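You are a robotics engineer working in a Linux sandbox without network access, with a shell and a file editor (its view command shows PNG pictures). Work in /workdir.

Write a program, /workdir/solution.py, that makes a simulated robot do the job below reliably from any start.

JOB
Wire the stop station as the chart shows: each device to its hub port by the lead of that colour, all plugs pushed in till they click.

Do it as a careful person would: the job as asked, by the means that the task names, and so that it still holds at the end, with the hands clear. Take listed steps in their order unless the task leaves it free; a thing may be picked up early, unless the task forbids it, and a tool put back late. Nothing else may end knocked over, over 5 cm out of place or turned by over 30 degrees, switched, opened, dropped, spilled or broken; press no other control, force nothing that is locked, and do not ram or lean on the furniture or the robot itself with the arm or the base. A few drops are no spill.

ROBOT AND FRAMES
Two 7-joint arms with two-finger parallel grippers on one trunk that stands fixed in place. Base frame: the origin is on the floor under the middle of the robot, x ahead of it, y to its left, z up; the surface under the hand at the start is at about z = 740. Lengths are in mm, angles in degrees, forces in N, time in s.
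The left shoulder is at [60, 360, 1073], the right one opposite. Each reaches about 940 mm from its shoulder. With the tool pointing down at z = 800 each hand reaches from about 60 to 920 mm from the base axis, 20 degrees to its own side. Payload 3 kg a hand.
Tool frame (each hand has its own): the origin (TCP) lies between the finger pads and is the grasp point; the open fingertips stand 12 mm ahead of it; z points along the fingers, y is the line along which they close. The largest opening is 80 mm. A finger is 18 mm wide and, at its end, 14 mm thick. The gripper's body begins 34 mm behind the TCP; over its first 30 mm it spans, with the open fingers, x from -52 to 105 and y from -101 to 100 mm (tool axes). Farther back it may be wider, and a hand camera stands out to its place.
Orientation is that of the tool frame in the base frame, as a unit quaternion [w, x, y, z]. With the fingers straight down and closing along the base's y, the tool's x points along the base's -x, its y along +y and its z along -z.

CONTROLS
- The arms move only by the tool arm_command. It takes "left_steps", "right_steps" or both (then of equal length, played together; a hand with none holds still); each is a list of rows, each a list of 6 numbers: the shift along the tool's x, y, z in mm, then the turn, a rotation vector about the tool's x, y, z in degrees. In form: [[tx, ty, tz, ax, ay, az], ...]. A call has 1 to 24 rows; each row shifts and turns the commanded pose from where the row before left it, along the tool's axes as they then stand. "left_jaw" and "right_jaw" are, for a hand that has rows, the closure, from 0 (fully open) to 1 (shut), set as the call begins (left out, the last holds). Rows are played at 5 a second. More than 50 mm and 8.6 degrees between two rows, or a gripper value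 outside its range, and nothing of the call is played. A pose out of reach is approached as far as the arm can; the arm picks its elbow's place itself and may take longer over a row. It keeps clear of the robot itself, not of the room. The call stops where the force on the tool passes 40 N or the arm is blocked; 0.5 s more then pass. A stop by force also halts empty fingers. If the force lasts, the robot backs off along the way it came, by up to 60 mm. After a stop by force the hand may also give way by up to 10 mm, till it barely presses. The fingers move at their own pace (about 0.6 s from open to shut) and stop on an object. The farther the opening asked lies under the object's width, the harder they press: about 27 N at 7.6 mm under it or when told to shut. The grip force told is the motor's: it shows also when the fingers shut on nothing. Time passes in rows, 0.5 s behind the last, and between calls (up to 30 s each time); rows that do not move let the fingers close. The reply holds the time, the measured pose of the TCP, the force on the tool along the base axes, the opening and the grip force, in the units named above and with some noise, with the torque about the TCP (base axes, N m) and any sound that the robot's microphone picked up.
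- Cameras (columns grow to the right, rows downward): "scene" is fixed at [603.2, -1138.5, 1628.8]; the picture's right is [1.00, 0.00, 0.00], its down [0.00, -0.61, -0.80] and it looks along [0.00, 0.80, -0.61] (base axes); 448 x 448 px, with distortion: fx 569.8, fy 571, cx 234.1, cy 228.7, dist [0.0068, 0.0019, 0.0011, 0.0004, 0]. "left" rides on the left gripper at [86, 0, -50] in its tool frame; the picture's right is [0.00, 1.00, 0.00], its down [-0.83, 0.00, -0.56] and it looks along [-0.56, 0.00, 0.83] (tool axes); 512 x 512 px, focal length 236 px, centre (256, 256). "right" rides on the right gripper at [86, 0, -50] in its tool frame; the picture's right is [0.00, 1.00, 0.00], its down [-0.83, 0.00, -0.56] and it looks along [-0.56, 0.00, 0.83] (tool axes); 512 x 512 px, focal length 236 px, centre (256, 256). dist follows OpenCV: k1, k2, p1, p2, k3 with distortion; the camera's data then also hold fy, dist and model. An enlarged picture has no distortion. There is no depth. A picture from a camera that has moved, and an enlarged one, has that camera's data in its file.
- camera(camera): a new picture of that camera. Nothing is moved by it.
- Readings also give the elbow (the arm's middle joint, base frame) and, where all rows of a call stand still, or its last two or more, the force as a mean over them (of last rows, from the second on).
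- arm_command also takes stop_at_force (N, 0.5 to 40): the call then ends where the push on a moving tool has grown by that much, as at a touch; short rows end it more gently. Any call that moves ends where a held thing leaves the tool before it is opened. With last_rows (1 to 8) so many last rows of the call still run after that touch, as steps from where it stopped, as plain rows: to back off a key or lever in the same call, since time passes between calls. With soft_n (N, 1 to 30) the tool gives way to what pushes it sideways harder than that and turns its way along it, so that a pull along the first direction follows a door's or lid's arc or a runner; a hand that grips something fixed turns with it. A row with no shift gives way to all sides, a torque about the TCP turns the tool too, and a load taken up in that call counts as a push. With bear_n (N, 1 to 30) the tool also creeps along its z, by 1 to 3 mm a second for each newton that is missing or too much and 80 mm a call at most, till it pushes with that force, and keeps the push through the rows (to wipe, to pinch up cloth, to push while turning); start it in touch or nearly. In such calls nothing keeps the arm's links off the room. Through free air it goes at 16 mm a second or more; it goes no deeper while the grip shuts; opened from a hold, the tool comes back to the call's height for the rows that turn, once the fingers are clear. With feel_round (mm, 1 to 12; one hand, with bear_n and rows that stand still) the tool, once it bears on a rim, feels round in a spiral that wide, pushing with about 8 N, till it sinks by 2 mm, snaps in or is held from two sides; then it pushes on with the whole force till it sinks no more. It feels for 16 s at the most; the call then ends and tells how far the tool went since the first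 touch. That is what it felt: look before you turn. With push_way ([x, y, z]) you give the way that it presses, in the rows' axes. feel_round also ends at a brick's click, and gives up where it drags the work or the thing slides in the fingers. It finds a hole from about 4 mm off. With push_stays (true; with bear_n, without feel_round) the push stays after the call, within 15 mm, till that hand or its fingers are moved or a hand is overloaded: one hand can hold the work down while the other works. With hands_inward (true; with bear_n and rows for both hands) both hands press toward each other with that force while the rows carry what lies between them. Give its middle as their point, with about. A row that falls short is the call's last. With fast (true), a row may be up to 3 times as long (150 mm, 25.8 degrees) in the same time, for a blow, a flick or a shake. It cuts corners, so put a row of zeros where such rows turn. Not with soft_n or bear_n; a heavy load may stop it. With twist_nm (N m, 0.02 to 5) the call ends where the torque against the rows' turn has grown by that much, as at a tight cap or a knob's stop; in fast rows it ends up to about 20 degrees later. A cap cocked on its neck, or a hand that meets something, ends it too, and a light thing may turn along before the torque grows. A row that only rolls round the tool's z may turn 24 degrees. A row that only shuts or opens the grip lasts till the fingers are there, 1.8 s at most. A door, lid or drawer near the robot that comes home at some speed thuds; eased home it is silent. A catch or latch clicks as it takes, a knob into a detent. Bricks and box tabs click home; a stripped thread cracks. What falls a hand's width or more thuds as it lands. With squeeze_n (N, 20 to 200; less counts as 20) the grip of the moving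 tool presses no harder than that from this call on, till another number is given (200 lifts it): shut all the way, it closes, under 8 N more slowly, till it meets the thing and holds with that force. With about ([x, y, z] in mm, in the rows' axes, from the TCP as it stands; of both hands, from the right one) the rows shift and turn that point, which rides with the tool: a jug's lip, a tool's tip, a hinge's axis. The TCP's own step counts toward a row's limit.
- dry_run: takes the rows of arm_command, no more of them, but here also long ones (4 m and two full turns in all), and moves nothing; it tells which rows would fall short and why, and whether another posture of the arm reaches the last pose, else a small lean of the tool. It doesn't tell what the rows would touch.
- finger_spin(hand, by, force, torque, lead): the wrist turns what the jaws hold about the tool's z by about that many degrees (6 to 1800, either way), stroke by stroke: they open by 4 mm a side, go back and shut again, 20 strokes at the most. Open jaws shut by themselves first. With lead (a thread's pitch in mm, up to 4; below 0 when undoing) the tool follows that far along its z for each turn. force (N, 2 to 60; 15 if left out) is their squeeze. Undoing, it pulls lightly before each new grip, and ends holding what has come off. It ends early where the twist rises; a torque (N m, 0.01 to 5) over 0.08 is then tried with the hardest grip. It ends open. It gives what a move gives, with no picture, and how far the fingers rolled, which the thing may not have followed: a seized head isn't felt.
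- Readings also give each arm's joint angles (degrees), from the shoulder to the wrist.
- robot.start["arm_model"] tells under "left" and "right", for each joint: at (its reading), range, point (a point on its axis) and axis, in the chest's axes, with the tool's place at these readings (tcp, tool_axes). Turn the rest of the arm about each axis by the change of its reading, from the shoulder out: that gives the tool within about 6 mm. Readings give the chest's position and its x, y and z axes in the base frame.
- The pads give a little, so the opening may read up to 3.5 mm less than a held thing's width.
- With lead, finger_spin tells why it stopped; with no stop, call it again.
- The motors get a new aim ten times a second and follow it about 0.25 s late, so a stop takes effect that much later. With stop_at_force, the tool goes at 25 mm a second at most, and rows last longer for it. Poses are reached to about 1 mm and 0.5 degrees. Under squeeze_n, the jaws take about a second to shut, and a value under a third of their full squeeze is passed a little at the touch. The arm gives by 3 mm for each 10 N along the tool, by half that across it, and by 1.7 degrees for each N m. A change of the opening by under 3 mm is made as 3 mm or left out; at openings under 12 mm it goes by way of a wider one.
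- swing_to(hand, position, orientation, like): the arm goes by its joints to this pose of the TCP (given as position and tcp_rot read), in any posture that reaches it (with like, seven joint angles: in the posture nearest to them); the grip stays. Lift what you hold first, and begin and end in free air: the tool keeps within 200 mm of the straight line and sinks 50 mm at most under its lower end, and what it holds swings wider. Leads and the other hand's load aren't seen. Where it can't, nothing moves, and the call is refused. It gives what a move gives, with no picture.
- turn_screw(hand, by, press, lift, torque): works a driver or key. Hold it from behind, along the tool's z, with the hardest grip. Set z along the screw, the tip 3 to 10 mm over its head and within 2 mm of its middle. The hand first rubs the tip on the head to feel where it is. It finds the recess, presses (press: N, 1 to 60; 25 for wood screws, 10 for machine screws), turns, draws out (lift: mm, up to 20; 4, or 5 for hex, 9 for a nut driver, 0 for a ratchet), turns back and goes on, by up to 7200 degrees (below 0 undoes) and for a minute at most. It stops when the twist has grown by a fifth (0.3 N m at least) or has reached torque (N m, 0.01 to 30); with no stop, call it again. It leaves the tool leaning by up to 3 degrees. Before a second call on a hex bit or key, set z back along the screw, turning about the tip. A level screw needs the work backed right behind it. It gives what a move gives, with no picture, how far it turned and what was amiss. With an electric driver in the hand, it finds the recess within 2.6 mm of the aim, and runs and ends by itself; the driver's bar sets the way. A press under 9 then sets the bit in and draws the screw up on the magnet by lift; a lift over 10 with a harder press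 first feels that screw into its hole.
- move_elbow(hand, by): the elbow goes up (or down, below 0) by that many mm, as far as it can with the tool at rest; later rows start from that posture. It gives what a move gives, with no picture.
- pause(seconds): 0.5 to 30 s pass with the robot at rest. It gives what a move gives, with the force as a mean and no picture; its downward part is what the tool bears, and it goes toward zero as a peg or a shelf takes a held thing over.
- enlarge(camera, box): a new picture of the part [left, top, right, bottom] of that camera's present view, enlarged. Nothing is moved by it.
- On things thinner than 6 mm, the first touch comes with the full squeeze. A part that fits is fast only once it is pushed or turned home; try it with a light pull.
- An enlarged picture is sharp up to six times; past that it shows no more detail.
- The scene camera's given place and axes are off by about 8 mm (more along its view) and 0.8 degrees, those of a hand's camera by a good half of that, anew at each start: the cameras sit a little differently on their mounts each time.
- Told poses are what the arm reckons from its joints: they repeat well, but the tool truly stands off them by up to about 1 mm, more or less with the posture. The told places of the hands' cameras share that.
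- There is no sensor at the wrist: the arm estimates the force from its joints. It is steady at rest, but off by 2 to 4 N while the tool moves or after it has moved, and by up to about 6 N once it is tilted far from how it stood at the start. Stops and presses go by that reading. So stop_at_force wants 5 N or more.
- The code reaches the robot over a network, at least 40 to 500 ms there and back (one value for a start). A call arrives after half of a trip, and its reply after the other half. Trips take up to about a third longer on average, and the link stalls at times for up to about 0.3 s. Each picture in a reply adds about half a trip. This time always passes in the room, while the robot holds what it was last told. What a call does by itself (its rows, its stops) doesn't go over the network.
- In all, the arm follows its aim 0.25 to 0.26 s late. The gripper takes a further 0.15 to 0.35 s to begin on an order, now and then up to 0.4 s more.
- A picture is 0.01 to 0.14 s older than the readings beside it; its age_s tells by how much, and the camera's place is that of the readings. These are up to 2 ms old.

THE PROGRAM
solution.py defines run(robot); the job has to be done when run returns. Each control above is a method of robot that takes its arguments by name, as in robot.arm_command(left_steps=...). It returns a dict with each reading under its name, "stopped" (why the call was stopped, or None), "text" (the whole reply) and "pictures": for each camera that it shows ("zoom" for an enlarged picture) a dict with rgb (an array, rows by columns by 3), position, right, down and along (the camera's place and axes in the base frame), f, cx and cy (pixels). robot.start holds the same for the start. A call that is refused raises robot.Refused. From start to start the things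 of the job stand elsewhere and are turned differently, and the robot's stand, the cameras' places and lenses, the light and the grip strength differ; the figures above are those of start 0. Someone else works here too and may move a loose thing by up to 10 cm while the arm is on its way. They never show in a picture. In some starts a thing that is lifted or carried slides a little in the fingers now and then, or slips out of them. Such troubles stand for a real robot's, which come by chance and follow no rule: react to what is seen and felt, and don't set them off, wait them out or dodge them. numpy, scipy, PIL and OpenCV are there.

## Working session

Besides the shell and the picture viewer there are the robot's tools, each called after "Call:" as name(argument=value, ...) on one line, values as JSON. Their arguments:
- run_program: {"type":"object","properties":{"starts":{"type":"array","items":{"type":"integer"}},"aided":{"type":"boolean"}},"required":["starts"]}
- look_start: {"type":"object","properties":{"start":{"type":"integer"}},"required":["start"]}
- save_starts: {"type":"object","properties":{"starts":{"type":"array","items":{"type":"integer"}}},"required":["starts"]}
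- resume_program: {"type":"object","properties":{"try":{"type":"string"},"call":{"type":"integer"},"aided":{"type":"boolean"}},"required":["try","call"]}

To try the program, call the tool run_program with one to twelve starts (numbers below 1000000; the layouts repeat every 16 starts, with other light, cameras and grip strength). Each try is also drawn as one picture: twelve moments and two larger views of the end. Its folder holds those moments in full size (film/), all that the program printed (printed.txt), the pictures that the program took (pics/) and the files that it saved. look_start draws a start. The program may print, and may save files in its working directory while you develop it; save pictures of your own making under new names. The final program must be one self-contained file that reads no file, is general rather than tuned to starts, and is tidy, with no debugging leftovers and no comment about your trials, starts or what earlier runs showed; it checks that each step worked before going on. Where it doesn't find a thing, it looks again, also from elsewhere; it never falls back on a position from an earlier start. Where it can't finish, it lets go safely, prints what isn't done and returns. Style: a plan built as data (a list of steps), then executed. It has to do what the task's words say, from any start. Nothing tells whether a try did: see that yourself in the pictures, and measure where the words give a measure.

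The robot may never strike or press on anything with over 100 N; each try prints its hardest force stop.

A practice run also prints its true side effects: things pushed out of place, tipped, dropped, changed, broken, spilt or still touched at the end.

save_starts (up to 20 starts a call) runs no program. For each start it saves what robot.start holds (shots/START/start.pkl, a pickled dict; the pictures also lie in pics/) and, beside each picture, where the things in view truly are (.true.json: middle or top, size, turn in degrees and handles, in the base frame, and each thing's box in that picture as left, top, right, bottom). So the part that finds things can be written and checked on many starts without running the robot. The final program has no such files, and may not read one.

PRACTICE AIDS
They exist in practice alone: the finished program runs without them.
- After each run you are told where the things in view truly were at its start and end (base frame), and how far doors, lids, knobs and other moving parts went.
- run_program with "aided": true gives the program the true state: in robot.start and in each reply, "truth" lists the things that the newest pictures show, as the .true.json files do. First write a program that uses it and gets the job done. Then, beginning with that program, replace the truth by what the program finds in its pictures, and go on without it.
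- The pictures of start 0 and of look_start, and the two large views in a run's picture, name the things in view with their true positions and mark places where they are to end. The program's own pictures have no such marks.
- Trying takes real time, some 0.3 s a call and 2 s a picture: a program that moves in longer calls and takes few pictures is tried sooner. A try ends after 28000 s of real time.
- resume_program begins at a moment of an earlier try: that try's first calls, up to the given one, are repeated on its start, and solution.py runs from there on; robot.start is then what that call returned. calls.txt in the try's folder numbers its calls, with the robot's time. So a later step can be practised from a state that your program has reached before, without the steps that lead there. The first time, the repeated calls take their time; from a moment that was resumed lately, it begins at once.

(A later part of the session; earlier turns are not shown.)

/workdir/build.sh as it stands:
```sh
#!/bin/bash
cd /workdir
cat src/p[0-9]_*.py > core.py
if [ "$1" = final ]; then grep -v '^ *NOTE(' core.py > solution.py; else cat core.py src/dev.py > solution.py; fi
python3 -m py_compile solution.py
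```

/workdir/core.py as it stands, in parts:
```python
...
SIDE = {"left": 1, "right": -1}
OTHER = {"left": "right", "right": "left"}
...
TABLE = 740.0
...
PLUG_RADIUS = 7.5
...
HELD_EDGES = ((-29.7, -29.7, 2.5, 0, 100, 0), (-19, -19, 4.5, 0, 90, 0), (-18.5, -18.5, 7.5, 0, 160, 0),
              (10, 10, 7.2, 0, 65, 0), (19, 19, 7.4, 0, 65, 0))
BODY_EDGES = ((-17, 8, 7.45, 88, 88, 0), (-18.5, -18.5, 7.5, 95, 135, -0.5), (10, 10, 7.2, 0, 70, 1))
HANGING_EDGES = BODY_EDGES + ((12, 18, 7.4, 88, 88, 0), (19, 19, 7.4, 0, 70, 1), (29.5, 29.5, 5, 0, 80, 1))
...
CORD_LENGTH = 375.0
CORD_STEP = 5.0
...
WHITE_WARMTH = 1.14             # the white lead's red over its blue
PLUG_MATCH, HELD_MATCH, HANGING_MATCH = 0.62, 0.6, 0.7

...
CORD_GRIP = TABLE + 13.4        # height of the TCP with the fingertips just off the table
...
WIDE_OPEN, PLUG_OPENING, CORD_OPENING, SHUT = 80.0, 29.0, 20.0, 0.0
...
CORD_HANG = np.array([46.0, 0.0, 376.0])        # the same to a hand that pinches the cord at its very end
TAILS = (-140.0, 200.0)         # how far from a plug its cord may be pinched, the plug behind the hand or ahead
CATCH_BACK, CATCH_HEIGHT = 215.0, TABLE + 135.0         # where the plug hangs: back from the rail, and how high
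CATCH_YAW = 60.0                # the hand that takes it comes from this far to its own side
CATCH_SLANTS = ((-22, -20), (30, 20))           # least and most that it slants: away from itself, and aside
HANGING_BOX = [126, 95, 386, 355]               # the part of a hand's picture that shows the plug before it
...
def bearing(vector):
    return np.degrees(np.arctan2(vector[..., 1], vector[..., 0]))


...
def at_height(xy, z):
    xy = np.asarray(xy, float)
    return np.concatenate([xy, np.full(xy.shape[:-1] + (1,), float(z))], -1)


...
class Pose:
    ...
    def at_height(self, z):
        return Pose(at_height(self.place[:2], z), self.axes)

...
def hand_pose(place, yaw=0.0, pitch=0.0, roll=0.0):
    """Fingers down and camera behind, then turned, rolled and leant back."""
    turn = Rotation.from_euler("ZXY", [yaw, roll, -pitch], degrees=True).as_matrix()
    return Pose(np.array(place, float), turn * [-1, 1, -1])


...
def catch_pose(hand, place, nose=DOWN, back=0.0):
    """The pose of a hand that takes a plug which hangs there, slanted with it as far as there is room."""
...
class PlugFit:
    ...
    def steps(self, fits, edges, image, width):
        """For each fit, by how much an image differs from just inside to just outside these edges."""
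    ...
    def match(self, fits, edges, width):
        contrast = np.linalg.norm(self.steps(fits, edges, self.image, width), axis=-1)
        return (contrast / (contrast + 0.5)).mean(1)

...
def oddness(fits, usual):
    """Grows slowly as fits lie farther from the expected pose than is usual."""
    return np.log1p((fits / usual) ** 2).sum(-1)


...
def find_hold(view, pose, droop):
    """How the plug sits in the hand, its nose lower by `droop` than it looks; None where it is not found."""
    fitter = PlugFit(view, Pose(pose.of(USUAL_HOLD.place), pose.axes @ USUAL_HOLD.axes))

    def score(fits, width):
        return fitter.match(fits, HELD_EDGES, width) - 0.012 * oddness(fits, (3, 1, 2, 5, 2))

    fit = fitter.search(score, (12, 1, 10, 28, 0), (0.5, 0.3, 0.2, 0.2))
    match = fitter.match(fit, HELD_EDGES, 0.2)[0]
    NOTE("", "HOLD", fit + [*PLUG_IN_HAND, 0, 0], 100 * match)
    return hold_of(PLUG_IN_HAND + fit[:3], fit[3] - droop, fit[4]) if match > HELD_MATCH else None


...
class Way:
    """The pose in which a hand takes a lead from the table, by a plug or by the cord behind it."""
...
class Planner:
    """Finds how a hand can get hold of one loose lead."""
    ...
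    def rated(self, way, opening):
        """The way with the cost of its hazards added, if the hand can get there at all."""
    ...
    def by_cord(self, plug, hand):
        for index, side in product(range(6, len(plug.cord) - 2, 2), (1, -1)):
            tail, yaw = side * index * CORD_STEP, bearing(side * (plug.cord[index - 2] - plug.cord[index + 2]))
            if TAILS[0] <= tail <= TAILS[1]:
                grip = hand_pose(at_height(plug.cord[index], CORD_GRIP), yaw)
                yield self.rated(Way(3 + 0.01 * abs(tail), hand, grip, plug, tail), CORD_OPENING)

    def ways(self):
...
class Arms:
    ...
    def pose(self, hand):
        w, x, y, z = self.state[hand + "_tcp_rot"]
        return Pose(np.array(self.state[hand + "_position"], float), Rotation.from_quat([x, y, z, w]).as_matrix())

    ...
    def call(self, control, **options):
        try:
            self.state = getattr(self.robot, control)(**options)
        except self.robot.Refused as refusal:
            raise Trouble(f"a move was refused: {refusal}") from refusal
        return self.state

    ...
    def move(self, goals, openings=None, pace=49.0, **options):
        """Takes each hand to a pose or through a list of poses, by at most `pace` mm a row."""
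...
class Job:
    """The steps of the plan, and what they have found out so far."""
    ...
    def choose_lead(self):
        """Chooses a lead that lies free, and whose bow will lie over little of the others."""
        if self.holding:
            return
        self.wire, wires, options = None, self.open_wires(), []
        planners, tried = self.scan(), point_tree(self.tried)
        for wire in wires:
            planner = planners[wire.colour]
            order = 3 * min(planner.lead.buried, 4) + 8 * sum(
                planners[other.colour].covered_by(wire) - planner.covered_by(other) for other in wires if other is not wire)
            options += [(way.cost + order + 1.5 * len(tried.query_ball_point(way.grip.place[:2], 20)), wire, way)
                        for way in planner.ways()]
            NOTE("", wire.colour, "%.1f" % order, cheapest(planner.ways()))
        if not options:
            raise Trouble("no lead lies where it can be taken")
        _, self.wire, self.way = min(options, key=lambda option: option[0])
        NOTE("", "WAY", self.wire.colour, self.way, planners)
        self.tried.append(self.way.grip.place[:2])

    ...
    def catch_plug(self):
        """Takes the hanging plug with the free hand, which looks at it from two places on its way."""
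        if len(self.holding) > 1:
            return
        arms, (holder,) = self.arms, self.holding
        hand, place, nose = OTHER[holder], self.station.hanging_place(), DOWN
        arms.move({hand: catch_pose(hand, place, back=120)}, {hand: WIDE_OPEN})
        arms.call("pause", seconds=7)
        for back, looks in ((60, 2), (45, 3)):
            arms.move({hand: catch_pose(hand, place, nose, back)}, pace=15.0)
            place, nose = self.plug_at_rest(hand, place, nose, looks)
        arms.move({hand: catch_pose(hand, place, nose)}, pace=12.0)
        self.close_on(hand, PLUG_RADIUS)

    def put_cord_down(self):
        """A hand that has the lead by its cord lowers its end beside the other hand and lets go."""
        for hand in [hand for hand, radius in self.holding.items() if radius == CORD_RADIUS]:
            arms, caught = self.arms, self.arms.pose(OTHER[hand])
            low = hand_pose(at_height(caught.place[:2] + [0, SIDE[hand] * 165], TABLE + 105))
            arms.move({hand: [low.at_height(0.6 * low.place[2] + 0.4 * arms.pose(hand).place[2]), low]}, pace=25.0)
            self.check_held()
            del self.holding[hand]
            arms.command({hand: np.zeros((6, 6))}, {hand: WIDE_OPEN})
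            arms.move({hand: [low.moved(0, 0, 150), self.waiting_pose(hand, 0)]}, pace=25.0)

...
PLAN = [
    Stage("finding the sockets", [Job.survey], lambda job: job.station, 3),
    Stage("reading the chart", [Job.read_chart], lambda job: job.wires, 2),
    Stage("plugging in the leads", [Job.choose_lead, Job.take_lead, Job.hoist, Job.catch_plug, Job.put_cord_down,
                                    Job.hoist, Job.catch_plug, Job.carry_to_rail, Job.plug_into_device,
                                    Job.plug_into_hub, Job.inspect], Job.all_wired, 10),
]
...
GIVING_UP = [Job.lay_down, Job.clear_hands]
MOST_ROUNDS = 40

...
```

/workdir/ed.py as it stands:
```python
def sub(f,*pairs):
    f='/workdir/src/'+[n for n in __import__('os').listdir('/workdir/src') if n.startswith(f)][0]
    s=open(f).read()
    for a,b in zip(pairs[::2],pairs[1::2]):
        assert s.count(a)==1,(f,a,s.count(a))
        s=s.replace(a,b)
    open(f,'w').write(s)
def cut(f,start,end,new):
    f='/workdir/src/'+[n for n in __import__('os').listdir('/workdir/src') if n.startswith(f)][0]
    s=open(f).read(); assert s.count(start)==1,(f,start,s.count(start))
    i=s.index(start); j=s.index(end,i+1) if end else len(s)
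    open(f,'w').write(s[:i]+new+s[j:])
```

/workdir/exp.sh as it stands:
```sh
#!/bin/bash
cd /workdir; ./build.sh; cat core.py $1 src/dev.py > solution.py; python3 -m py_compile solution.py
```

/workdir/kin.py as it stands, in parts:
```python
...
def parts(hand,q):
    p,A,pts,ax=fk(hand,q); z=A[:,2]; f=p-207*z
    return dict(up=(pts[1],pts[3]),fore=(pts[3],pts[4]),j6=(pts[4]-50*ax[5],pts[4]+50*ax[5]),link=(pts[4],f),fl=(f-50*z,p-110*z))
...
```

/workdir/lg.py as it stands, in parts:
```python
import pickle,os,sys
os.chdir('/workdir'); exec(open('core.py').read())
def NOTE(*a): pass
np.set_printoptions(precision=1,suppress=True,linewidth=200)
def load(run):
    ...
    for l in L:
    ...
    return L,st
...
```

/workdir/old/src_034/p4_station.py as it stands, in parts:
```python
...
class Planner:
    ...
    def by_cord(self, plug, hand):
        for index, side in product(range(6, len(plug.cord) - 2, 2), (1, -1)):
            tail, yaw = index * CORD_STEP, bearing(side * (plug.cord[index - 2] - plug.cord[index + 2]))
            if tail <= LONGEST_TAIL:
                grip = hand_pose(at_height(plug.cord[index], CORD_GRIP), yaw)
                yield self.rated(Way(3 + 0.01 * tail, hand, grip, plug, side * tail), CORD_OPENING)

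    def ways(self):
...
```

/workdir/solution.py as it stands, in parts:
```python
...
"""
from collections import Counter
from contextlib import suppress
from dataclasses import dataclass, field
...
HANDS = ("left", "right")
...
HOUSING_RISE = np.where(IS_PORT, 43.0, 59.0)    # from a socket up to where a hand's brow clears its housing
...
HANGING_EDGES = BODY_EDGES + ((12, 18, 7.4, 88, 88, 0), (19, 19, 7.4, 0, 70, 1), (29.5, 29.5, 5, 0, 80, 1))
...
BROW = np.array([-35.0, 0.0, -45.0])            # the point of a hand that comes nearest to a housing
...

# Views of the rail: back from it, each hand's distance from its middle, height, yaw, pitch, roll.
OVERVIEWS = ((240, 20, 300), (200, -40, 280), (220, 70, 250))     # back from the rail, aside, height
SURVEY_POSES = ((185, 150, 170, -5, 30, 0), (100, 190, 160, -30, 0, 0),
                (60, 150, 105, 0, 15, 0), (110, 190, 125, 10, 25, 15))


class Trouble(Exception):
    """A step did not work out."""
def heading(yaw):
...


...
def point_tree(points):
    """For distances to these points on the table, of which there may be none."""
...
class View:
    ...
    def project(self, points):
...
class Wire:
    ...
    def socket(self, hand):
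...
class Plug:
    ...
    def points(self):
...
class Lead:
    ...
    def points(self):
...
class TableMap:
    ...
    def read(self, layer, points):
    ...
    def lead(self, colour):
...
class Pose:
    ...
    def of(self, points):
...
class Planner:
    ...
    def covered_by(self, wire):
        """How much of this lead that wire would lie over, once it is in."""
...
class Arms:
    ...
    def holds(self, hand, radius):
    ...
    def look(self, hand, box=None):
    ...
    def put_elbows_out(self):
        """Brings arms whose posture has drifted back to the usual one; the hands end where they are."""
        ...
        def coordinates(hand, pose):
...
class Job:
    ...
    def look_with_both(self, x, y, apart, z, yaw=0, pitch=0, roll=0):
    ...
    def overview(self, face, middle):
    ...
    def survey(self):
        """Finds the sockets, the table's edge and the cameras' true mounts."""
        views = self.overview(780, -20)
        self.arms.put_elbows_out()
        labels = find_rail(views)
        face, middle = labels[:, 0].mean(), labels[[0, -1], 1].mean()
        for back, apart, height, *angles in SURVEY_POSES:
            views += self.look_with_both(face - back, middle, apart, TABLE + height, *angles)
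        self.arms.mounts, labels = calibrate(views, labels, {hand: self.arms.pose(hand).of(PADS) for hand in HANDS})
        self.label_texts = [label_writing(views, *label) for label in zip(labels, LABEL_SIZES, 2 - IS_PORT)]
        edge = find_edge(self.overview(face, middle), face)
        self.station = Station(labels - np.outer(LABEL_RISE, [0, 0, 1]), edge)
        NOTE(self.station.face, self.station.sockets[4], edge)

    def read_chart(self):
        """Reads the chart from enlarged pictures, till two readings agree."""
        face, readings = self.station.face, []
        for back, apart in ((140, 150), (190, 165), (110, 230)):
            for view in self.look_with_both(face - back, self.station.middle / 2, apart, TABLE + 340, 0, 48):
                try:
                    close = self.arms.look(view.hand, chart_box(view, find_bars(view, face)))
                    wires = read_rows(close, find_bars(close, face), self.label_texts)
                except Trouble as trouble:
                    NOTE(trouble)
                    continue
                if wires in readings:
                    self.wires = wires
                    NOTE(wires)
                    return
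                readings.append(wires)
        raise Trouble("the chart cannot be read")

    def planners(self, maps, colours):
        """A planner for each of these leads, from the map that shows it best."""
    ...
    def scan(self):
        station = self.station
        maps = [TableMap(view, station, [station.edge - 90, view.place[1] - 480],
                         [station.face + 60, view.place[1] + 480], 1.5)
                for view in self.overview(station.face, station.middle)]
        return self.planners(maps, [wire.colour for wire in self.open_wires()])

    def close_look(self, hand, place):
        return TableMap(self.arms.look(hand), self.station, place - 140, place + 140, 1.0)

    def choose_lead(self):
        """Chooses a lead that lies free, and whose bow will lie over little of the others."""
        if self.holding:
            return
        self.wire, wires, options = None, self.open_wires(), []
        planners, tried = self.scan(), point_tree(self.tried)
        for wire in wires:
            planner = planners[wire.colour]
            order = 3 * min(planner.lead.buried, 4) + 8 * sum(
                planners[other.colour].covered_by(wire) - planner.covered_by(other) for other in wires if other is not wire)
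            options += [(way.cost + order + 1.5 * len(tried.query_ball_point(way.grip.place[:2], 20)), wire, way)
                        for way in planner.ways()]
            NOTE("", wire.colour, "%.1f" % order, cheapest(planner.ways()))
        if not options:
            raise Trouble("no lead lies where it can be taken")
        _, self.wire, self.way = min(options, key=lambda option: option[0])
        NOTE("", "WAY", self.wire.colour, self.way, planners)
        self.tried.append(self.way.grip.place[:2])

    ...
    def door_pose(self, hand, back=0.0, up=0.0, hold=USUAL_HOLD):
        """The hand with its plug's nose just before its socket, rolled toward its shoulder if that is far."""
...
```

```bash
cd /workdir && python3 - <<'E'
from ed import *
sub('p0','''TAILS = (-140.0, 200.0)         # how far from a plug its cord may be pinched, the plug behind the hand or ahead
''','''LONGEST_TAIL = 190.0            # a cord is pinched no farther than this from a plug
''',
'''BODY_EDGES = ((''','''RIM_EDGES = ((-18.5, -18.5, 7.5, 95, 155, 0),)
BODY_EDGES = ((''',
'0.62, 0.6, 0.7','0.62, 0.62, 0.7',
'''CATCH_SLANTS =''','''CATCH_LOOKS = ((100, 1), (60, 2), (45, 3))      # how far before the plug it stops, and how many looks must agree
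CATCH_SLANTS =''')
sub('p4','''            tail, yaw = side * index * CORD_STEP, bearing(side * (plug.cord[index - 2] - plug.cord[index + 2]))
            if TAILS[0] <= tail <= TAILS[1]:
                grip = hand_pose(at_height(plug.cord[index], CORD_GRIP), yaw)
                yield self.rated(Way(3 + 0.01 * abs(tail), hand, grip, plug, tail), CORD_OPENING)
''','''            tail, yaw = index * CORD_STEP, bearing(side * (plug.cord[index - 2] - plug.cord[index + 2]))
            if tail <= LONGEST_TAIL:
                grip = hand_pose(at_height(plug.cord[index], CORD_GRIP), yaw)
                yield self.rated(Way(3.2 + (tail / 110) ** 2, hand, grip, plug, side * tail), CORD_OPENING)
''',
'''        return fitter.match(fits, HELD_EDGES, width) - 0.012 * oddness(fits, (3, 1, 2, 5, 2))
''','''        return (0.65 * fitter.match(fits, HELD_EDGES, width) + 0.35 * fitter.match(fits, RIM_EDGES, width)
                - 0.012 * oddness(fits, (3, 1, 2, 5, 2)))
''','(12, 1, 10, 28, 0)','(12, 1, 10, 50, 0)')
sub('p6','''which looks at it from two places on its way."""''','''which stops on its way to look at it."""''',
'''        arms.move({hand: catch_pose(hand, place, back=120)}, {hand: WIDE_OPEN})
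        arms.call("pause", seconds=7)
        for back, looks in ((60, 2), (45, 3)):
''','''        arms.move({hand: catch_pose(hand, place, back=130)}, {hand: WIDE_OPEN})
        arms.call("pause", seconds=7)
        for back, looks in CATCH_LOOKS:
''',
'''            arms, caught = self.arms, self.arms.pose(OTHER[hand])
            low = hand_pose(at_height(caught.place[:2] + [0, SIDE[hand] * 165], TABLE + 105))
            arms.move({hand: [low.at_height(0.6 * low.place[2] + 0.4 * arms.pose(hand).place[2]), low]}, pace=25.0)
''','''            arms, tail = self.arms, abs(self.way.tail)
            aside = SIDE[hand] * min(165, 0.72 * (CORD_LENGTH - tail))
            low = hand_pose(at_height(arms.pose(OTHER[hand]).place[:2] + [0, aside], TABLE + max(105, tail - 20)))
            arms.move({hand: [low.at_height((low.place[2] + arms.pose(hand).place[2]) / 2), low]}, pace=25.0)
''',
'order + 1.5 * len(','order + 2 * len(','Job.all_wired, 10)','Job.all_wired, 15)','MOST_ROUNDS = 40','MOST_ROUNDS = 60')
E
cat > e35.py <<'E'
_by_cord, _choose, _n = Planner.by_cord, Job.choose_lead, [0]
def by_cord(self, plug, hand):
    for way in _by_cord(self, plug, hand):
        if way and _n[0] <= 5:
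            way.cost += -14 - (way.tail / 110) ** 2 + 0.1 * abs(way.tail - (190 if _n[0] % 2 else -190))
        yield way
def choose_lead(self):
    _n[0] += not self.holding
    _choose(self)
Planner.by_cord = by_cord
PLAN[2].steps[0] = choose_lead
E
./exp.sh e35.py
```

```text
(no output)
```

Call:
run_program(starts=[66,56,71,76,78], aided=true)

```text
start 66: the program ran to its end; ended at 996 s after 412 calls; force stops 0; side effects: none; picture: runs/036_start66/film.png
truly, at the start (base frame, mm): yellow lead middle [516.0, 15.0, 747.0]; yellow plug middle [640.0, 13.0, 748.0], turned -103.0 degrees; yellow plug middle [620.0, -42.0, 750.0], turned -104.0 degrees; green lead middle [472.0, 472.0, 743.0]; green plug middle [593.0, 475.0, 747.0], turned -101.0 degrees; green plug middle [583.0, 424.0, 747.0], turned -101.0 degrees; red lead middle [609.0, -75.0, 743.0]; red plug middle [723.0, -115.0, 747.0], turned -125.0 degrees; red plug middle [693.0, -158.0, 747.0], turned -125.0 degrees; blue lead middle [542.0, 40.0, 743.0]; blue plug middle [625.0, 127.0, 747.0], turned -59.0 degrees; blue plug middle [655.0, 84.0, 747.0], turned -55.0 degrees; white lead middle [610.0, 318.0, 743.0]; white plug middle [696.0, 403.0, 747.0], turned -58.0 degrees; white plug middle [724.0, 358.0, 747.0], turned -58.0 degrees
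truly, at the end (base frame, mm): yellow lead middle [627.0, 282.0, 765.0]; yellow plug middle [726.0, 175.0, 785.0], turned 90.0 degrees; yellow plug middle [727.0, 375.0, 785.0], turned -89.0 degrees; green lead middle [626.0, 197.0, 764.0]; green plug middle [726.0, 300.0, 785.0], turned 89.0 degrees; green plug middle [727.0, 95.0, 785.0], turned -90.0 degrees; red lead middle [638.0, 89.0, 761.0]; red plug middle [727.0, 215.0, 785.0], turned 90.0 degrees; red plug middle [727.0, -30.0, 785.0], turned -91.0 degrees; blue lead middle [634.0, 13.0, 766.0]; blue plug middle [726.0, -105.0, 785.0], turned 89.0 degrees; blue plug middle [727.0, 135.0, 785.0], turned -90.0 degrees; white lead middle [637.0, -58.0, 761.0]; white plug middle [727.0, 55.0, 785.0], turned -89.0 degrees; white plug middle [727.0, -180.0, 785.0], turned 90.0 degrees; wiring chart middle [1039.0, 198.0, 873.0], turned -108.0 degrees
All leads are plugged in as the chart shows.

start 56: the program ran to its end; ended at 831 s after 388 calls; force stops 0; side effects: none; picture: runs/036_start56/film.png
truly, at the start (base frame, mm): yellow lead middle [467.0, -164.0, 743.0]; yellow plug middle [550.0, -77.0, 747.0], turned -56.0 degrees; yellow plug middle [579.0, -120.0, 747.0], turned -56.0 degrees; green lead middle [449.0, 373.0, 743.0]; green plug middle [559.0, 323.0, 747.0], turned -127.0 degrees; green plug middle [528.0, 282.0, 747.0], turned -127.0 degrees; red lead middle [594.0, -237.0, 743.0]; red plug middle [711.0, -209.0, 747.0], turned -89.0 degrees; red plug middle [712.0, -261.0, 747.0], turned -89.0 degrees; blue lead middle [534.0, 31.0, 743.0]; blue plug middle [614.0, 121.0, 747.0], turned -55.0 degrees; blue plug middle [644.0, 78.0, 747.0], turned -54.0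 degrees; white lead middle [495.0, 182.0, 743.0]; white plug middle [604.0, 234.0, 747.0], turned -77.0 degrees; white plug middle [616.0, 183.0, 747.0], turned -77.0 degrees
truly, at the end (base frame, mm): yellow lead middle [624.0, 182.0, 772.0]; yellow plug middle [727.0, 275.0, 785.0], turned -90.0 degrees; yellow plug middle [727.0, 75.0, 785.0], turned 90.0 degrees; green lead middle [636.0, 75.0, 770.0]; green plug middle [726.0, 199.0, 786.0], turned 88.0 degrees; green plug middle [727.0, -5.0, 785.0], turned -91.0 degrees; red lead middle [640.0, -2.0, 763.0]; red plug middle [726.0, 114.0, 785.0], turned -89.0 degrees; red plug middle [727.0, -130.0, 785.0], turned 90.0 degrees; blue lead middle [634.0, -85.0, 764.0]; blue plug middle [726.0, -205.0, 785.0], turned 90.0 degrees; blue plug middle [727.0, 35.0, 785.0], turned -91.0 degrees; white lead middle [632.0, -164.0, 765.0]; white plug middle [726.0, -280.0, 785.0], turned 89.0 degrees; white plug middle [727.0, -45.0, 785.0], turned -90.0 degrees
All leads are plugged in as the chart shows.

start 71: the program ran to its end; ended at 948 s after 390 calls; force stops 0; side effects: none; picture: runs/036_start71/film.png
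truly, at the start (base frame, mm): yellow lead middle [490.0, -97.0, 743.0]; yellow plug middle [610.0, -86.0, 747.0], turned -97.0 degrees; yellow plug middle [603.0, -137.0, 747.0], turned -97.0 degrees; green lead middle [502.0, 263.0, 743.0]; green plug middle [601.0, 333.0, 747.0], turned -67.0 degrees; green plug middle [619.0, 286.0, 748.0], turned -65.0 degrees; red lead middle [550.0, -347.0, 743.0]; red plug middle [671.0, -349.0, 747.0], turned -103.0 degrees; red plug middle [659.0, -399.0, 747.0], turned -103.0 degrees; blue lead middle [578.0, 131.0, 743.0]; blue plug middle [695.0, 103.0, 747.0], turned -116.0 degrees; blue plug middle [672.0, 56.0, 747.0], turned -116.0 degrees; white lead middle [603.0, 220.0, 744.0]; white plug middle [722.0, 208.0, 747.0], turned -109.0 degrees; white plug middle [707.0, 158.0, 747.0], turned -109.0 degrees
truly, at the end (base frame, mm): yellow lead middle [634.0, 158.0, 773.0]; yellow plug middle [727.0, 75.0, 785.0], turned -90.0 degrees; yellow plug middle [727.0, 275.0, 785.0], turned 90.0 degrees; green lead middle [627.0, 104.0, 764.0]; green plug middle [727.0, 200.0, 785.0], turned -90.0 degrees; green plug middle [726.0, -5.0, 786.0], turned 89.0 degrees; red lead middle [638.0, -10.0, 770.0]; red plug middle [727.0, 115.0, 785.0], turned 90.0 degrees; red plug middle [727.0, -130.0, 785.0], turned -91.0 degrees; blue lead middle [637.0, -91.0, 762.0]; blue plug middle [726.0, -205.0, 785.0], turned 89.0 degrees; blue plug middle [727.0, 35.0, 785.0], turned -91.0 degrees; white lead middle [632.0, -162.0, 767.0]; white plug middle [726.0, -280.0, 785.0], turned 89.0 degrees; white plug middle [726.0, -45.0, 785.0], turned -90.0 degrees
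All leads are plugged in as the chart shows.

start 76: the program ran to its end; ended at 852 s after 397 calls; force stops 0; side effects: none; picture: runs/036_start76/film.png
truly, at the start (base frame, mm): yellow lead middle [575.0, -60.0, 745.0]; yellow plug middle [692.0, -91.0, 747.0], turned -117.0 degrees; yellow plug middle [668.0, -137.0, 747.0], turned -117.0 degrees; green lead middle [585.0, 333.0, 743.0]; green plug middle [684.0, 402.0, 747.0], turned -67.0 degrees; green plug middle [704.0, 354.0, 747.0], turned -67.0 degrees; red lead middle [647.0, -334.0, 743.0]; red plug middle [747.0, -266.0, 747.0], turned -68.0 degrees; red plug middle [766.0, -315.0, 747.0], turned -68.0 degrees; blue lead middle [658.0, -33.0, 743.0]; blue plug middle [748.0, 46.0, 747.0], turned -62.0 degrees; blue plug middle [774.0, 1.0, 747.0], turned -61.0 degrees; white lead middle [621.0, 236.0, 743.0]; white plug middle [739.0, 262.0, 747.0], turned -90.0 degrees; white plug middle [739.0, 210.0, 747.0], turned -90.0 degrees
truly, at the end (base frame, mm): yellow lead middle [676.0, 172.0, 764.0]; yellow plug middle [777.0, 75.0, 785.0], turned 90.0 degrees; yellow plug middle [777.0, 275.0, 785.0], turned 90.0 degrees; green lead middle [675.0, 94.0, 766.0]; green plug middle [777.0, 200.0, 785.0], turned -90.0 degrees; green plug middle [777.0, -5.0, 785.0], turned 90.0 degrees; red lead middle [684.0, -4.0, 767.0]; red plug middle [777.0, -130.0, 785.0], turned -90.0 degrees; red plug middle [777.0, 115.0, 785.0], turned 90.0 degrees; blue lead middle [689.0, -81.0, 760.0]; blue plug middle [776.0, 35.0, 785.0], turned -91.0 degrees; blue plug middle [777.0, -205.0, 785.0], turned 90.0 degrees; white lead middle [682.0, -161.0, 767.0]; white plug middle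 [776.0, -280.0, 785.0], turned 89.0 degrees; white plug middle [776.0, -45.0, 784.0], turned -85.0 degrees
All leads are plugged in as the chart shows.

start 78: the program ran to its end; ended at 909 s after 394 calls; force stops 0; side effects: none; picture: runs/036_start78/film.png
truly, at the start (base frame, mm): yellow lead middle [504.0, -206.0, 743.0]; yellow plug middle [616.0, -161.0, 747.0], turned -81.0 degrees; yellow plug middle [625.0, -212.0, 747.0], turned -81.0 degrees; green lead middle [474.0, 165.0, 743.0]; green plug middle [583.0, 217.0, 747.0], turned -77.0 degrees; green plug middle [595.0, 166.0, 747.0], turned -77.0 degrees; red lead middle [661.0, -497.0, 743.0]; red plug middle [762.0, -431.0, 747.0], turned -69.0 degrees; red plug middle [780.0, -480.0, 747.0], turned -69.0 degrees; blue lead middle [562.0, 8.0, 743.0]; blue plug middle [683.0, 8.0, 747.0], turned -103.0 degrees; blue plug middle [671.0, -43.0, 747.0], turned -103.0 degrees; white lead middle [560.0, 125.0, 743.0]; white plug middle [674.0, 172.0, 747.0], turned -89.0 degrees; white plug middle [675.0, 120.0, 747.0], turned -89.0 degrees
truly, at the end (base frame, mm): yellow lead middle [677.0, 81.0, 761.0]; yellow plug middle [777.0, -25.0, 785.0], turned -90.0 degrees; yellow plug middle [777.0, 175.0, 785.0], turned 90.0 degrees; green lead middle [677.0, -5.0, 767.0]; green plug middle [777.0, 100.0, 785.0], turned -90.0 degrees; green plug middle [777.0, -105.0, 785.0], turned 90.0 degrees; red lead middle [689.0, -110.0, 764.0]; red plug middle [777.0, -230.0, 785.0], turned -89.0 degrees; red plug middle [777.0, 15.0, 785.0], turned 91.0 degrees; blue lead middle [692.0, -174.0, 765.0]; blue plug middle [777.0, -305.0, 785.0], turned 90.0 degrees; blue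 plug middle [777.0, -65.0, 785.0], turned -91.0 degrees; white lead middle [686.0, -267.0, 789.0]; white plug middle [777.0, -145.0, 785.0], turned 90.0 degrees; white plug middle [777.0, -380.0, 785.0], turned -90.0 degrees; wiring chart middle [1056.0, -201.0, 873.0], turned -85.0 degrees
All leads are plugged in as the chart shows.
```

```bash
cd /workdir && python3 sm.py 036; python3 t40.py 036 | cut -c1-140; python3 t41.py 036; python3 st.py 036
```

```text
start56 (8) OK 
    30:blue-Cl(190) * * 102:red-Cl(-190) * * 171:white-Cl(190) * * 243:yellow-Cl(-190) * * 313:green-Cl(140) * *
start66 (2) OK 
    30:yellow-Cl(190) * * 100:red-Cr(-190) * * 186:green-Cl(160) * * 268:white-Cl(-190) * * 346:blue-Cl(190) * *
start71 (7) OK 
    30:blue-Cl(190) * * 102:red-Cr(-190) * * 182:white-Cl(150) * * 251:green-Cl(-190) * * 322:yellow-Cr(160) * *
start76 (12) OK 
    30:yellow-Cr(190) * * 104:blue-Cl(-190) * * 174:red-Cr(190) * * 249:green-Cl(-190) * * 326:white-Cl(190) * *
start78 (14) OK 
    30:blue-Cl(190) * * 100:white-Cr(-190) * * 178:red-Cr(190) * * 250:yellow-Cl(-140) * * 324:green-Cr(110) * *
-190 036_start56 125 r held [ 9.4 -0.3 -8.3] tilt 5 -> held [ 9.6  0.8 -7.6] tilt 91  left red [29.2 10.   7. ] 3 err [-2.2 -0 
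-190 036_start56 266 r held [10.8 -0.2 -7.2] tilt 4 -> held [11.2  0.3 -7.4] tilt 91  left yellow [28.2  9.   1. ] 3 err [-1.1 
-190 036_start66 139 l held [ 9.2  0.  -8.5] tilt 2 -> held [ 8.8 -0.3 -8.4] tilt 90  right red [28.8 -4.   4. ] 2 err [0.  0. 
-190 036_start66 292 r held [ 9.  -0.4 -8.9] tilt 2 -> held [ 9.5 -1.  -9.3] tilt 90  left white [27.8 12.   3. ] 3 err [ 0.5  
-190 036_start71 130 l held [ 10.9   0.7 -12.4] tilt 3 -> held [ 11.1   0.1 -12.4] tilt 90  right red [28.1 -8.   0. ] 3 err [-1.4 - 
-190 036_start71 275 r held [ 9.9 -0.1 -6.3] tilt 3 -> held [10.2 -0.4 -6.9] tilt 90  left green [29.1 -2.  -1. ] 3 err [ 0.7  
-190 036_start76 127 r held [11.   0.5 -5.9] tilt 5 -> held [11.   0.4 -6.5] tilt 92  left blue [29.7  9.   7. ] 3 err [-1.5 - 
-190 036_start76 279 r held [10.   0.8 -5.8] tilt 3 -> held [10.7  0.3 -4.8] tilt 95  left green [ 32.7 -11.   -3. ] 3 err [-1 
-190 036_start78 131 l held [ 9.7  0.1 -7.5] tilt 9 -> held [10.   0.8 -7.9] tilt 92  right white [ 27.3 -12.    5. ] 4 err [- 
-140 036_start78 275 r held [ 9.3 -0.1 -7.5] tilt 4 -> held [10.  -0.4 -7.5] tilt 93  left yellow [23.3 15.  -6. ] 1 err [-0.7 
110 036_start78 347 l held [ 9.3 -0.3 -6.9] tilt 4 -> held [ 9.6 -0.1 -7.4] tilt 90  right green [ 59.3 -34.   -4. ] 8 err [- 
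140 036_start56 345 r held [ 9.1 -0.2 -7.7] tilt 3 -> held [ 9.1 -0.1 -7.3] tilt 91  left green [34.2 21.  -5. ] 7 err [-2.8  
150 036_start71 205 r held [ 9.8  0.2 -6.6] tilt 3 -> held [ 9.9 -0.5 -6.4] tilt 90  left white [26.1 18.  -1. ] 3 err [1.2 0 
160 036_start66 216 r held [11.3  0.  -9.9] tilt 3 -> held [ 11.9  -0.7 -10.4] tilt 90  left green [33.8 23.  -6. ] 8 err [ 0.5  
160 036_start71 347 l held [11.2  0.1 -9.4] tilt 2 -> held [10.8 -0.4 -9.7] tilt 92  right yellow [ 32.1 -20.   -4. ] 3 err [ 
190 036_start56 194 r held [ 8.2 -0.1 -8.7] tilt 2 -> held [ 7.9  0.2 -8.7] tilt 91  left white [24.2 23.  -3. ] 1 err [-0.5  
190 036_start56 55 r held [ 10.1  -0.2 -11.1] tilt 3 -> held [ 10.5   0.3 -10.1] tilt 91  left blue [26.2 22.   2. ] 2 err [-1.1 - 
190 036_start66 369 r held [12.4  0.1 -8.8] tilt 3 -> held [12.6 -0.3 -9.5] tilt 91  left blue [30.8 20.   4. ] 2 err [-0.4 - 
190 036_start66 53 r held [ 12.4  -0.3 -10.6] tilt 3 -> held [ 12.7  -0.1 -11.4] tilt 93  left yellow [32.8 25.  -4. ] 4 err [ 0.7 
190 036_start71 55 r held [ 9.8  0.1 -8.6] tilt 3 -> held [ 9.5  0.1 -9.2] tilt 91  left blue [27.1 21.   3. ] 2 err [0.8 0. 
190 036_start76 202 l held [ 9.9 -0.4 -7. ] tilt 3 -> held [11.8  0.9 -7.4] tilt 98  right red [ 29.7 -17.   -3. ] 3 err [-1. 
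190 036_start76 349 r held [11.1  0.  -6.4] tilt 3 -> held [11.9  0.7 -6.8] tilt 91  left white [28.7 31.   0. ] 3 err [-0.4  
190 036_start76 57 l held [ 9.2 -0.1 -8.1] tilt 3 -> held [ 9.7  1.  -9.5] tilt 91  right yellow [ 32.7 -36.    0. ] 3 err [ 
190 036_start78 203 l held [ 9.4 -0.1 -7.4] tilt 4 -> held [ 9.8  0.1 -8.6] tilt 93  right red [ 28.3 -20.    0. ] 3 err [-0. 
190 036_start78 53 r held [ 9.8  0.2 -7.8] tilt 4 -> held [ 9.6 -0.1 -8. ] tilt 90  left blue [28.3 25.   4. ] 2 err [-0.6 - 
cord+ 15
[[  0.   1.   8.  38.  46.]
 [ -3.  -3.   1.   4.   6.]
 [-18. -17.  -8.   3.  13.]
 [  2.   2.   3.   4.   4.]]
second 25
[[ 23.  25.  29.  34.  59.]
 [-11.  -1.  20.  33.  36.]
 [ -6.  -6.   0.   7.   7.]
 [  1.   1.   3.   8.   8.]]
cord- 10
[[-35. -22.  -2.   6.   7.]
 [-15. -11.   3.  11.  13.]
 [-15. -15. -10.   1.   3.]
 [  3.   3.   4.   8.  10.]]
66 260 pushes 2
71 174 pushes 2
76 393 pushes 2
pushes [ 0 47  3] looks [ 0  0  0  0  0  0 36  4  4  2  3  0  0  0  1]
blue 10 [-0.2  0.3  0.8 -0.3] [0.8 0.5 1.1 0.8]
red 10 [-0.3  0.2  0.9  0.1] [0.9 0.8 1.3 0.9]
white 10 [-0.3  0.4 -0.  -0.1] [0.8 0.8 1.1 0.5]
yellow 10 [-0.1  0.1  1.1 -0.2] [1.  0.6 1.3 1. ]
green 10 [-0.5  0.4  0.  -0.1] [1.1 0.9 1.4 0.8]
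```

```bash
cd /workdir && grep -c swing_to runs/036_start*/calls.txt; sed -n 1,14p runs/036_start66/calls.txt | cut -c1-110; ./build.sh final; awk 'length>120{print FILENAME": "FNR": "length}' solution.py; python3 - <<'E'
import ast,re,collections
s=open('/workdir/solution.py').read(); t=ast.parse(s)
names=[]
for n in ast.walk(t):
    if isinstance(n,(ast.FunctionDef,ast.ClassDef)): names.append(n.name)
    if isinstance(n,ast.alias): names.append((n.asname or n.name))
for n in t.body:
    if isinstance(n,ast.Assign):
        for x in ast.walk(n.targets[0]):
            if isinstance(x,ast.Name): names.append(x.id)
print([n for n in set(names) if len(re.findall(r'\b%s\b'%n,s))<2])
# unused locals and args
for f in ast.walk(t):
    if isinstance(f,ast.FunctionDef):
        st={x.id for x in ast.walk(f) if isinstance(x,ast.Name) and isinstance(x.ctx,ast.Store)}|{a.arg for a in f.args.args}
        ld={x.id for x in ast.walk(f) if isinstance(x,ast.Name) and isinstance(x.ctx,ast.Load)}
        u=st-ld-{'_','self'}
        if u: print(f.name,u)
print(len(s.split('\n')))
E
```

```text
runs/036_start56/calls.txt:5
runs/036_start66/calls.txt:5
runs/036_start71/calls.txt:5
runs/036_start76/calls.txt:6
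runs/036_start78/calls.txt:6
1 1.9 s arm_command
2 2.3 s camera
3 2.8 s camera
4 6.8 s swing_to
5 11.2 s swing_to
6 13.8 s arm_command
7 14.2 s camera
8 14.7 s camera
9 17.1 s arm_command
10 17.5 s camera
11 18.0 s camera
12 20.3 s arm_command
13 20.6 s camera
14 21.1 s camera
solution.py: 234: 124
solution.py: 271: 123
solution.py: 663: 122
solution.py: 717: 121
solution.py: 803: 121
solution.py: 911: 122
solution.py: 913: 121
solution.py: 1044: 124
solution.py: 1187: 128
solution.py: 1240: 129
['run', 'Counter']
1341
```

```bash
cd /workdir && for n in 234 271 663 717 803 911 913 1044 1187 1240; do sed -n ${n}p solution.py; done; grep -n 'put_elbows_out' solution.py
```

```text
    numbers = [np.bincount(parts[v - 20:v + 20, u - 20:u + 20].ravel())[1:] for u, v in views[-1].project(pads).astype(int)]
        sightings = [(view, list(pixels), np.array(list(pixels.values()))) for view, pixels in zip(views, found) if pixels]
        strides = np.diag([4.5, 0.8, 1.4, 4.5, 3.5]) @ block_diag(ways / np.linalg.norm(ways, axis=1)[:, None], np.eye(2))
        return (fitter.match(fits, HANGING_EDGES, width) + 0.4 * fitter.steps(fits, BODY_EDGES, share, 3 * width).mean(1)
            rooms.append(point_tree(points[np.abs((points - place) @ heading(yaw + 90)) > band]).query(feet)[0] - radius)
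        knots = np.array([[coordinates(hand, pose) for pose in [self.pose(hand)] + path] for hand, path in paths.items()])
        lengths = np.maximum(np.linalg.norm(legs[..., :3], axis=-1) / pace, np.linalg.norm(legs[..., 3:], axis=-1) / 7.6)
                planners[other.colour].covered_by(wire) - planner.covered_by(other) for other in wires if other is not wire)
        if not hold or self.door_pose(hand, hold=hold).of(BROW)[2] < self.station.sockets[socket, 2] + HOUSING_RISE[socket] - 1:
        held = sorted((held for held in self.holding.items() if arms.holds(*held)), key=lambda held: arms.pose(held[0]).place[2])
895:    def put_elbows_out(self):
984:        self.arms.put_elbows_out()
990:        self.arms.put_elbows_out()
```

```bash
cd /workdir && python3 - <<'E'
from ed import *
sub('p0','from collections import Counter\n','')
sub('p1','''    numbers = [np.bincount(parts[v - 20:v + 20, u - 20:u + 20].ravel())[1:] for u, v in views[-1].project(pads).astype(int)]
''','''    numbers = [np.bincount(parts[v - 20:v + 20, u - 20:u + 20].ravel())[1:]
               for u, v in views[-1].project(pads).astype(int)]
''','''        sightings = [(view, list(pixels), np.array(list(pixels.values()))) for view, pixels in zip(views, found) if pixels]
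''','''        sightings = [(view, list(pixels), np.array(list(pixels.values())))
                     for view, pixels in zip(views, found) if pixels]
''')
sub('p4','''        strides = np.diag([4.5, 0.8, 1.4, 4.5, 3.5]) @ block_diag(ways / np.linalg.norm(ways, axis=1)[:, None], np.eye(2))
''','''        ways /= np.linalg.norm(ways, axis=1, keepdims=True)
        strides = np.diag([4.5, 0.8, 1.4, 4.5, 3.5]) @ block_diag(ways, np.eye(2))
''','''        return (fitter.match(fits, HANGING_EDGES, width) + 0.4 * fitter.steps(fits, BODY_EDGES, share, 3 * width).mean(1)
                - 0.02 * oddness(fits, (15, 25, 25, 12, 12)))
''','''        coloured = fitter.steps(fits, BODY_EDGES, share, 3 * width).mean(1)
        return fitter.match(fits, HANGING_EDGES, width) + 0.4 * coloured - 0.02 * oddness(fits, (15, 25, 25, 12, 12))
''','''            rooms.append(point_tree(points[np.abs((points - place) @ heading(yaw + 90)) > band]).query(feet)[0] - radius)
''','''            beside = points[np.abs((points - place) @ heading(yaw + 90)) > band]
            rooms.append(point_tree(beside).query(feet)[0] - radius)
''')
sub('p5','''        knots = np.array([[coordinates(hand, pose) for pose in [self.pose(hand)] + path] for hand, path in paths.items()])
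        legs = np.diff(knots, axis=1)
        lengths = np.maximum(np.linalg.norm(legs[..., :3], axis=-1) / pace, np.linalg.norm(legs[..., 3:], axis=-1) / 7.6)
''','''        knots = np.array([[coordinates(hand, pose) for pose in [self.pose(hand)] + path]
                          for hand, path in paths.items()])
        shifts, turns = np.linalg.norm(np.split(np.diff(knots, axis=1), 2, axis=-1), axis=-1)
        lengths = np.maximum(shifts / pace, turns / 7.6)
''')
sub('p6','''        views = self.overview(780, -20)
        self.arms.put_elbows_out()
''','''        views = self.overview(*STRAIGHT_AHEAD)
''','''            order = 3 * min(planner.lead.buried, 4) + 8 * sum(
                planners[other.colour].covered_by(wire) - planner.covered_by(other) for other in wires if other is not wire)
''','''            covering = sum(planners[other.colour].covered_by(wire) - planner.covered_by(other) for other in wires)
            order = 3 * min(planner.lead.buried, 4) + 8 * covering
''','''        if not hold or self.door_pose(hand, hold=hold).of(BROW)[2] < self.station.sockets[socket, 2] + HOUSING_RISE[socket] - 1:
''','''        housing_top = self.station.sockets[socket, 2] + HOUSING_RISE[socket]
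        if not hold or self.door_pose(hand, hold=hold).of(BROW)[2] < housing_top - 1:
''','''        held = sorted((held for held in self.holding.items() if arms.holds(*held)), key=lambda held: arms.pose(held[0]).place[2])
''','''        held = [(hand, radius) for hand, radius in self.holding.items() if arms.holds(hand, radius)]
        held.sort(key=lambda hold: arms.pose(hold[0]).place[2])
''','''        station = self.station
        views = self.look_with_both(station.face - 120, station.middle, 150, TABLE + 200, 0, 10)
        for wire in station.wired:
            out = [hand for hand in HANDS
                   if not any(shows_plug(view, station.sockets[wire.socket(hand)], wire.colour) for view in views)]
            if out:
                station.wired.remove(wire)
                self.wire, wire.seats = wire, {hand: wire.seats[hand] for hand in HANDS if hand not in out}
                raise Trouble(f"a {wire.colour} plug has come out")
''','''        station = self.station
        unseen = list(product(station.wired, HANDS))
        for back, apart, height, pitch in INSPECTIONS:
            views = self.look_with_both(station.face - back, station.middle, apart, TABLE + height, 0, pitch)
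            unseen = [(wire, hand) for wire, hand in unseen
                      if not any(shows_plug(view, station.sockets[wire.socket(hand)], wire.colour) for view in views)]
            if not unseen:
                return
        self.wire = unseen[0][0]
        self.wire.seats = {hand: seat for hand, seat in self.wire.seats.items() if (self.wire, hand) not in unseen}
        station.wired.remove(self.wire)
        raise Trouble(f"a {self.wire.colour} plug has come out")
''','''    except Trouble as trouble:
        NOTE("TROUBLE"''','''    except (Trouble, *BAD_PICTURE) as trouble:
        NOTE("TROUBLE"''','''MOST_ROUNDS = 60
''','''MOST_ROUNDS = 60
BAD_PICTURE = (ValueError, IndexError, cv2.error)       # what the fitting raises where a picture shows nothing of use
''')
sub('p0','''# Views of the rail: back from it, each hand's distance from its middle, height, yaw, pitch, roll.
OVERVIEWS = ((240, 20, 300), (200, -40, 280), (220, 70, 250))     # back from the rail, aside, height
SURVEY_POSES = ((185, 150, 170, -5, 30, 0), (100, 190, 160, -30, 0, 0),
                (60, 150, 105, 0, 15, 0), (110, 190, 125, 10, 25, 15))
''','''# Where the hands go to look. The first look of all is at the far side of the bench.
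STRAIGHT_AHEAD = (780.0, -20.0)
# Back from the rail, aside of its middle, height.
OVERVIEWS = ((240, 20, 300), (200, -40, 280), (220, 70, 250))
# Back from the rail, each hand's distance from its middle, height, yaw, pitch, roll.
SURVEY_POSES = ((185, 150, 170, -5, 30, 0), (100, 190, 160, -30, 0, 0),
                (60, 150, 105, 0, 15, 0), (110, 190, 125, 10, 25, 15))
INSPECTIONS = ((120, 150, 200, 0, 10, 0), (90, 200, 230, -20, 0, 0))
''')
sub('p6','''        for back, apart, height, pitch in INSPECTIONS:
            views = self.look_with_both(station.face - back, station.middle, apart, TABLE + height, 0, pitch)
''','''        for back, apart, height, *angles in INSPECTIONS:
            views = self.look_with_both(station.face - back, station.middle, apart, TABLE + height, *angles)
''')
E
./build.sh final; awk 'length>120{print FILENAME": "FNR": "length}' solution.py; cat > e36.py <<'E'
_shows = shows_plug
_k = [0]
def shows_plug(view, socket, colour):
    seen = _shows(view, socket, colour)
    NOTE("", "SHOWS", view.hand, colour, socket[1].round(), seen)
    return seen and view.place[2] > TABLE + 272
E
python3 - <<'E'
exec(open('/workdir/lg.py').read())
for a in INSPECTIONS:
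    p=hand_pose([745-a[0],a[1],TABLE+a[2]],*a[3:]); print(p.of(np.array([86.,0,-50]))-[0,0,TABLE])
E
```

```text
[531.6 150.  234.3]
[574.2 229.4 280. ]
```

```bash
cd /workdir && cat >> e36.py <<'E'
_rest = Job.plug_at_rest
def plug_at_rest(self, hand, place, nose, looks):
    if len(self.station.wired) == 4 and self.holding.get(OTHER[hand]) == PLUG_RADIUS:
        raise Trouble("forced")
    return _rest(self, hand, place, nose, looks)
Job.plug_at_rest = plug_at_rest
PLAN[2].patience = 6
E
./exp.sh e36.py
```

```text
(no output)
```

Call:
run_program(starts=[66,78], aided=true)

```text
start 66: the program ran to its end; ended at 912 s after 379 calls; force stops 0; side effects: none; picture: runs/037_start66/film.png
truly, at the start (base frame, mm): yellow lead middle [516.0, 15.0, 747.0]; yellow plug middle [640.0, 13.0, 748.0], turned -103.0 degrees; yellow plug middle [620.0, -42.0, 750.0], turned -104.0 degrees; green lead middle [472.0, 472.0, 743.0]; green plug middle [593.0, 475.0, 747.0], turned -101.0 degrees; green plug middle [583.0, 424.0, 747.0], turned -101.0 degrees; red lead middle [609.0, -75.0, 743.0]; red plug middle [723.0, -115.0, 747.0], turned -125.0 degrees; red plug middle [693.0, -158.0, 747.0], turned -125.0 degrees; blue lead middle [542.0, 40.0, 743.0]; blue plug middle [625.0, 127.0, 747.0], turned -59.0 degrees; blue plug middle [655.0, 84.0, 747.0], turned -55.0 degrees; white lead middle [610.0, 318.0, 743.0]; white plug middle [696.0, 403.0, 747.0], turned -58.0 degrees; white plug middle [724.0, 358.0, 747.0], turned -58.0 degrees
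truly, at the end (base frame, mm): yellow lead middle [623.0, 279.0, 764.0]; yellow plug middle [726.0, 375.0, 785.0], turned -90.0 degrees; yellow plug middle [727.0, 175.0, 785.0], turned 90.0 degrees; green lead middle [623.0, 194.0, 787.0]; green plug middle [727.0, 95.0, 785.0], turned 90.0 degrees; green plug middle [727.0, 300.0, 785.0], turned -90.0 degrees; red lead middle [631.0, 89.0, 778.0]; red plug middle [727.0, -30.0, 785.0], turned 89.0 degrees; red plug middle [727.0, 215.0, 785.0], turned -90.0 degrees; blue lead middle [645.0, 24.0, 772.0]; blue plug middle [727.0, -105.0, 785.0], turned -90.0 degrees; blue plug middle [726.0, 135.0, 785.0], turned 91.0 degrees; white lead middle [478.0, -271.0, 757.0]; white plug middle [512.0, -191.0, 748.0], turned 33.0 degrees; white plug middle [583.0, -244.0, 748.0], turned -60.0 degrees
Trouble: no lead lies where it can be taken.
Trouble: forced.
Trouble: forced.
Trouble: forced.
Trouble: forced.
Trouble: forced.
Not done: plugging in the leads. The white lead is not in.

start 78: the program ran to its end; ended at 757 s after 350 calls; force stops 0; side effects: none; picture: runs/037_start78/film.png
truly, at the start (base frame, mm): yellow lead middle [504.0, -206.0, 743.0]; yellow plug middle [616.0, -161.0, 747.0], turned -81.0 degrees; yellow plug middle [625.0, -212.0, 747.0], turned -81.0 degrees; green lead middle [474.0, 165.0, 743.0]; green plug middle [583.0, 217.0, 747.0], turned -77.0 degrees; green plug middle [595.0, 166.0, 747.0], turned -77.0 degrees; red lead middle [661.0, -497.0, 743.0]; red plug middle [762.0, -431.0, 747.0], turned -69.0 degrees; red plug middle [780.0, -480.0, 747.0], turned -69.0 degrees; blue lead middle [562.0, 8.0, 743.0]; blue plug middle [683.0, 8.0, 747.0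], turned -103.0 degrees; blue plug middle [671.0, -43.0, 747.0], turned -103.0 degrees; white lead middle [560.0, 125.0, 743.0]; white plug middle [674.0, 172.0, 747.0], turned -89.0 degrees; white plug middle [675.0, 120.0, 747.0], turned -89.0 degrees
truly, at the end (base frame, mm): yellow lead middle [496.0, -200.0, 745.0]; yellow plug middle [576.0, -83.0, 748.0], turned -44.0 degrees; yellow plug middle [624.0, -254.0, 752.0], turned -97.0 degrees; green lead middle [674.0, 3.0, 766.0]; green plug middle [777.0, 100.0, 785.0], turned -90.0 degrees; green plug middle [777.0, -105.0, 785.0], turned 90.0 degrees; red lead middle [682.0, -112.0, 768.0]; red plug middle [777.0, 15.0, 785.0], turned 90.0 degrees; red plug middle [777.0, -230.0, 785.0], turned -90.0 degrees; blue lead middle [682.0, -186.0, 763.0]; blue plug middle [777.0, -305.0, 785.0], turned 89.0 degrees; blue plug middle [777.0, -65.0, 785.0], turned -90.0 degrees; white lead middle [679.0, -265.0, 765.0]; white plug middle [777.0, -145.0, 785.0], turned -90.0 degrees; white plug middle [777.0, -380.0, 785.0], turned 89.0 degrees
Trouble: stopped in row 9 (right hand): the held thing left the tool; the commanded pose is now the measured one.
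Trouble: forced.
Trouble: forced.
Trouble: forced.
Trouble: forced.
Trouble: forced.
Not done: plugging in the leads. The yellow lead is not in.
```

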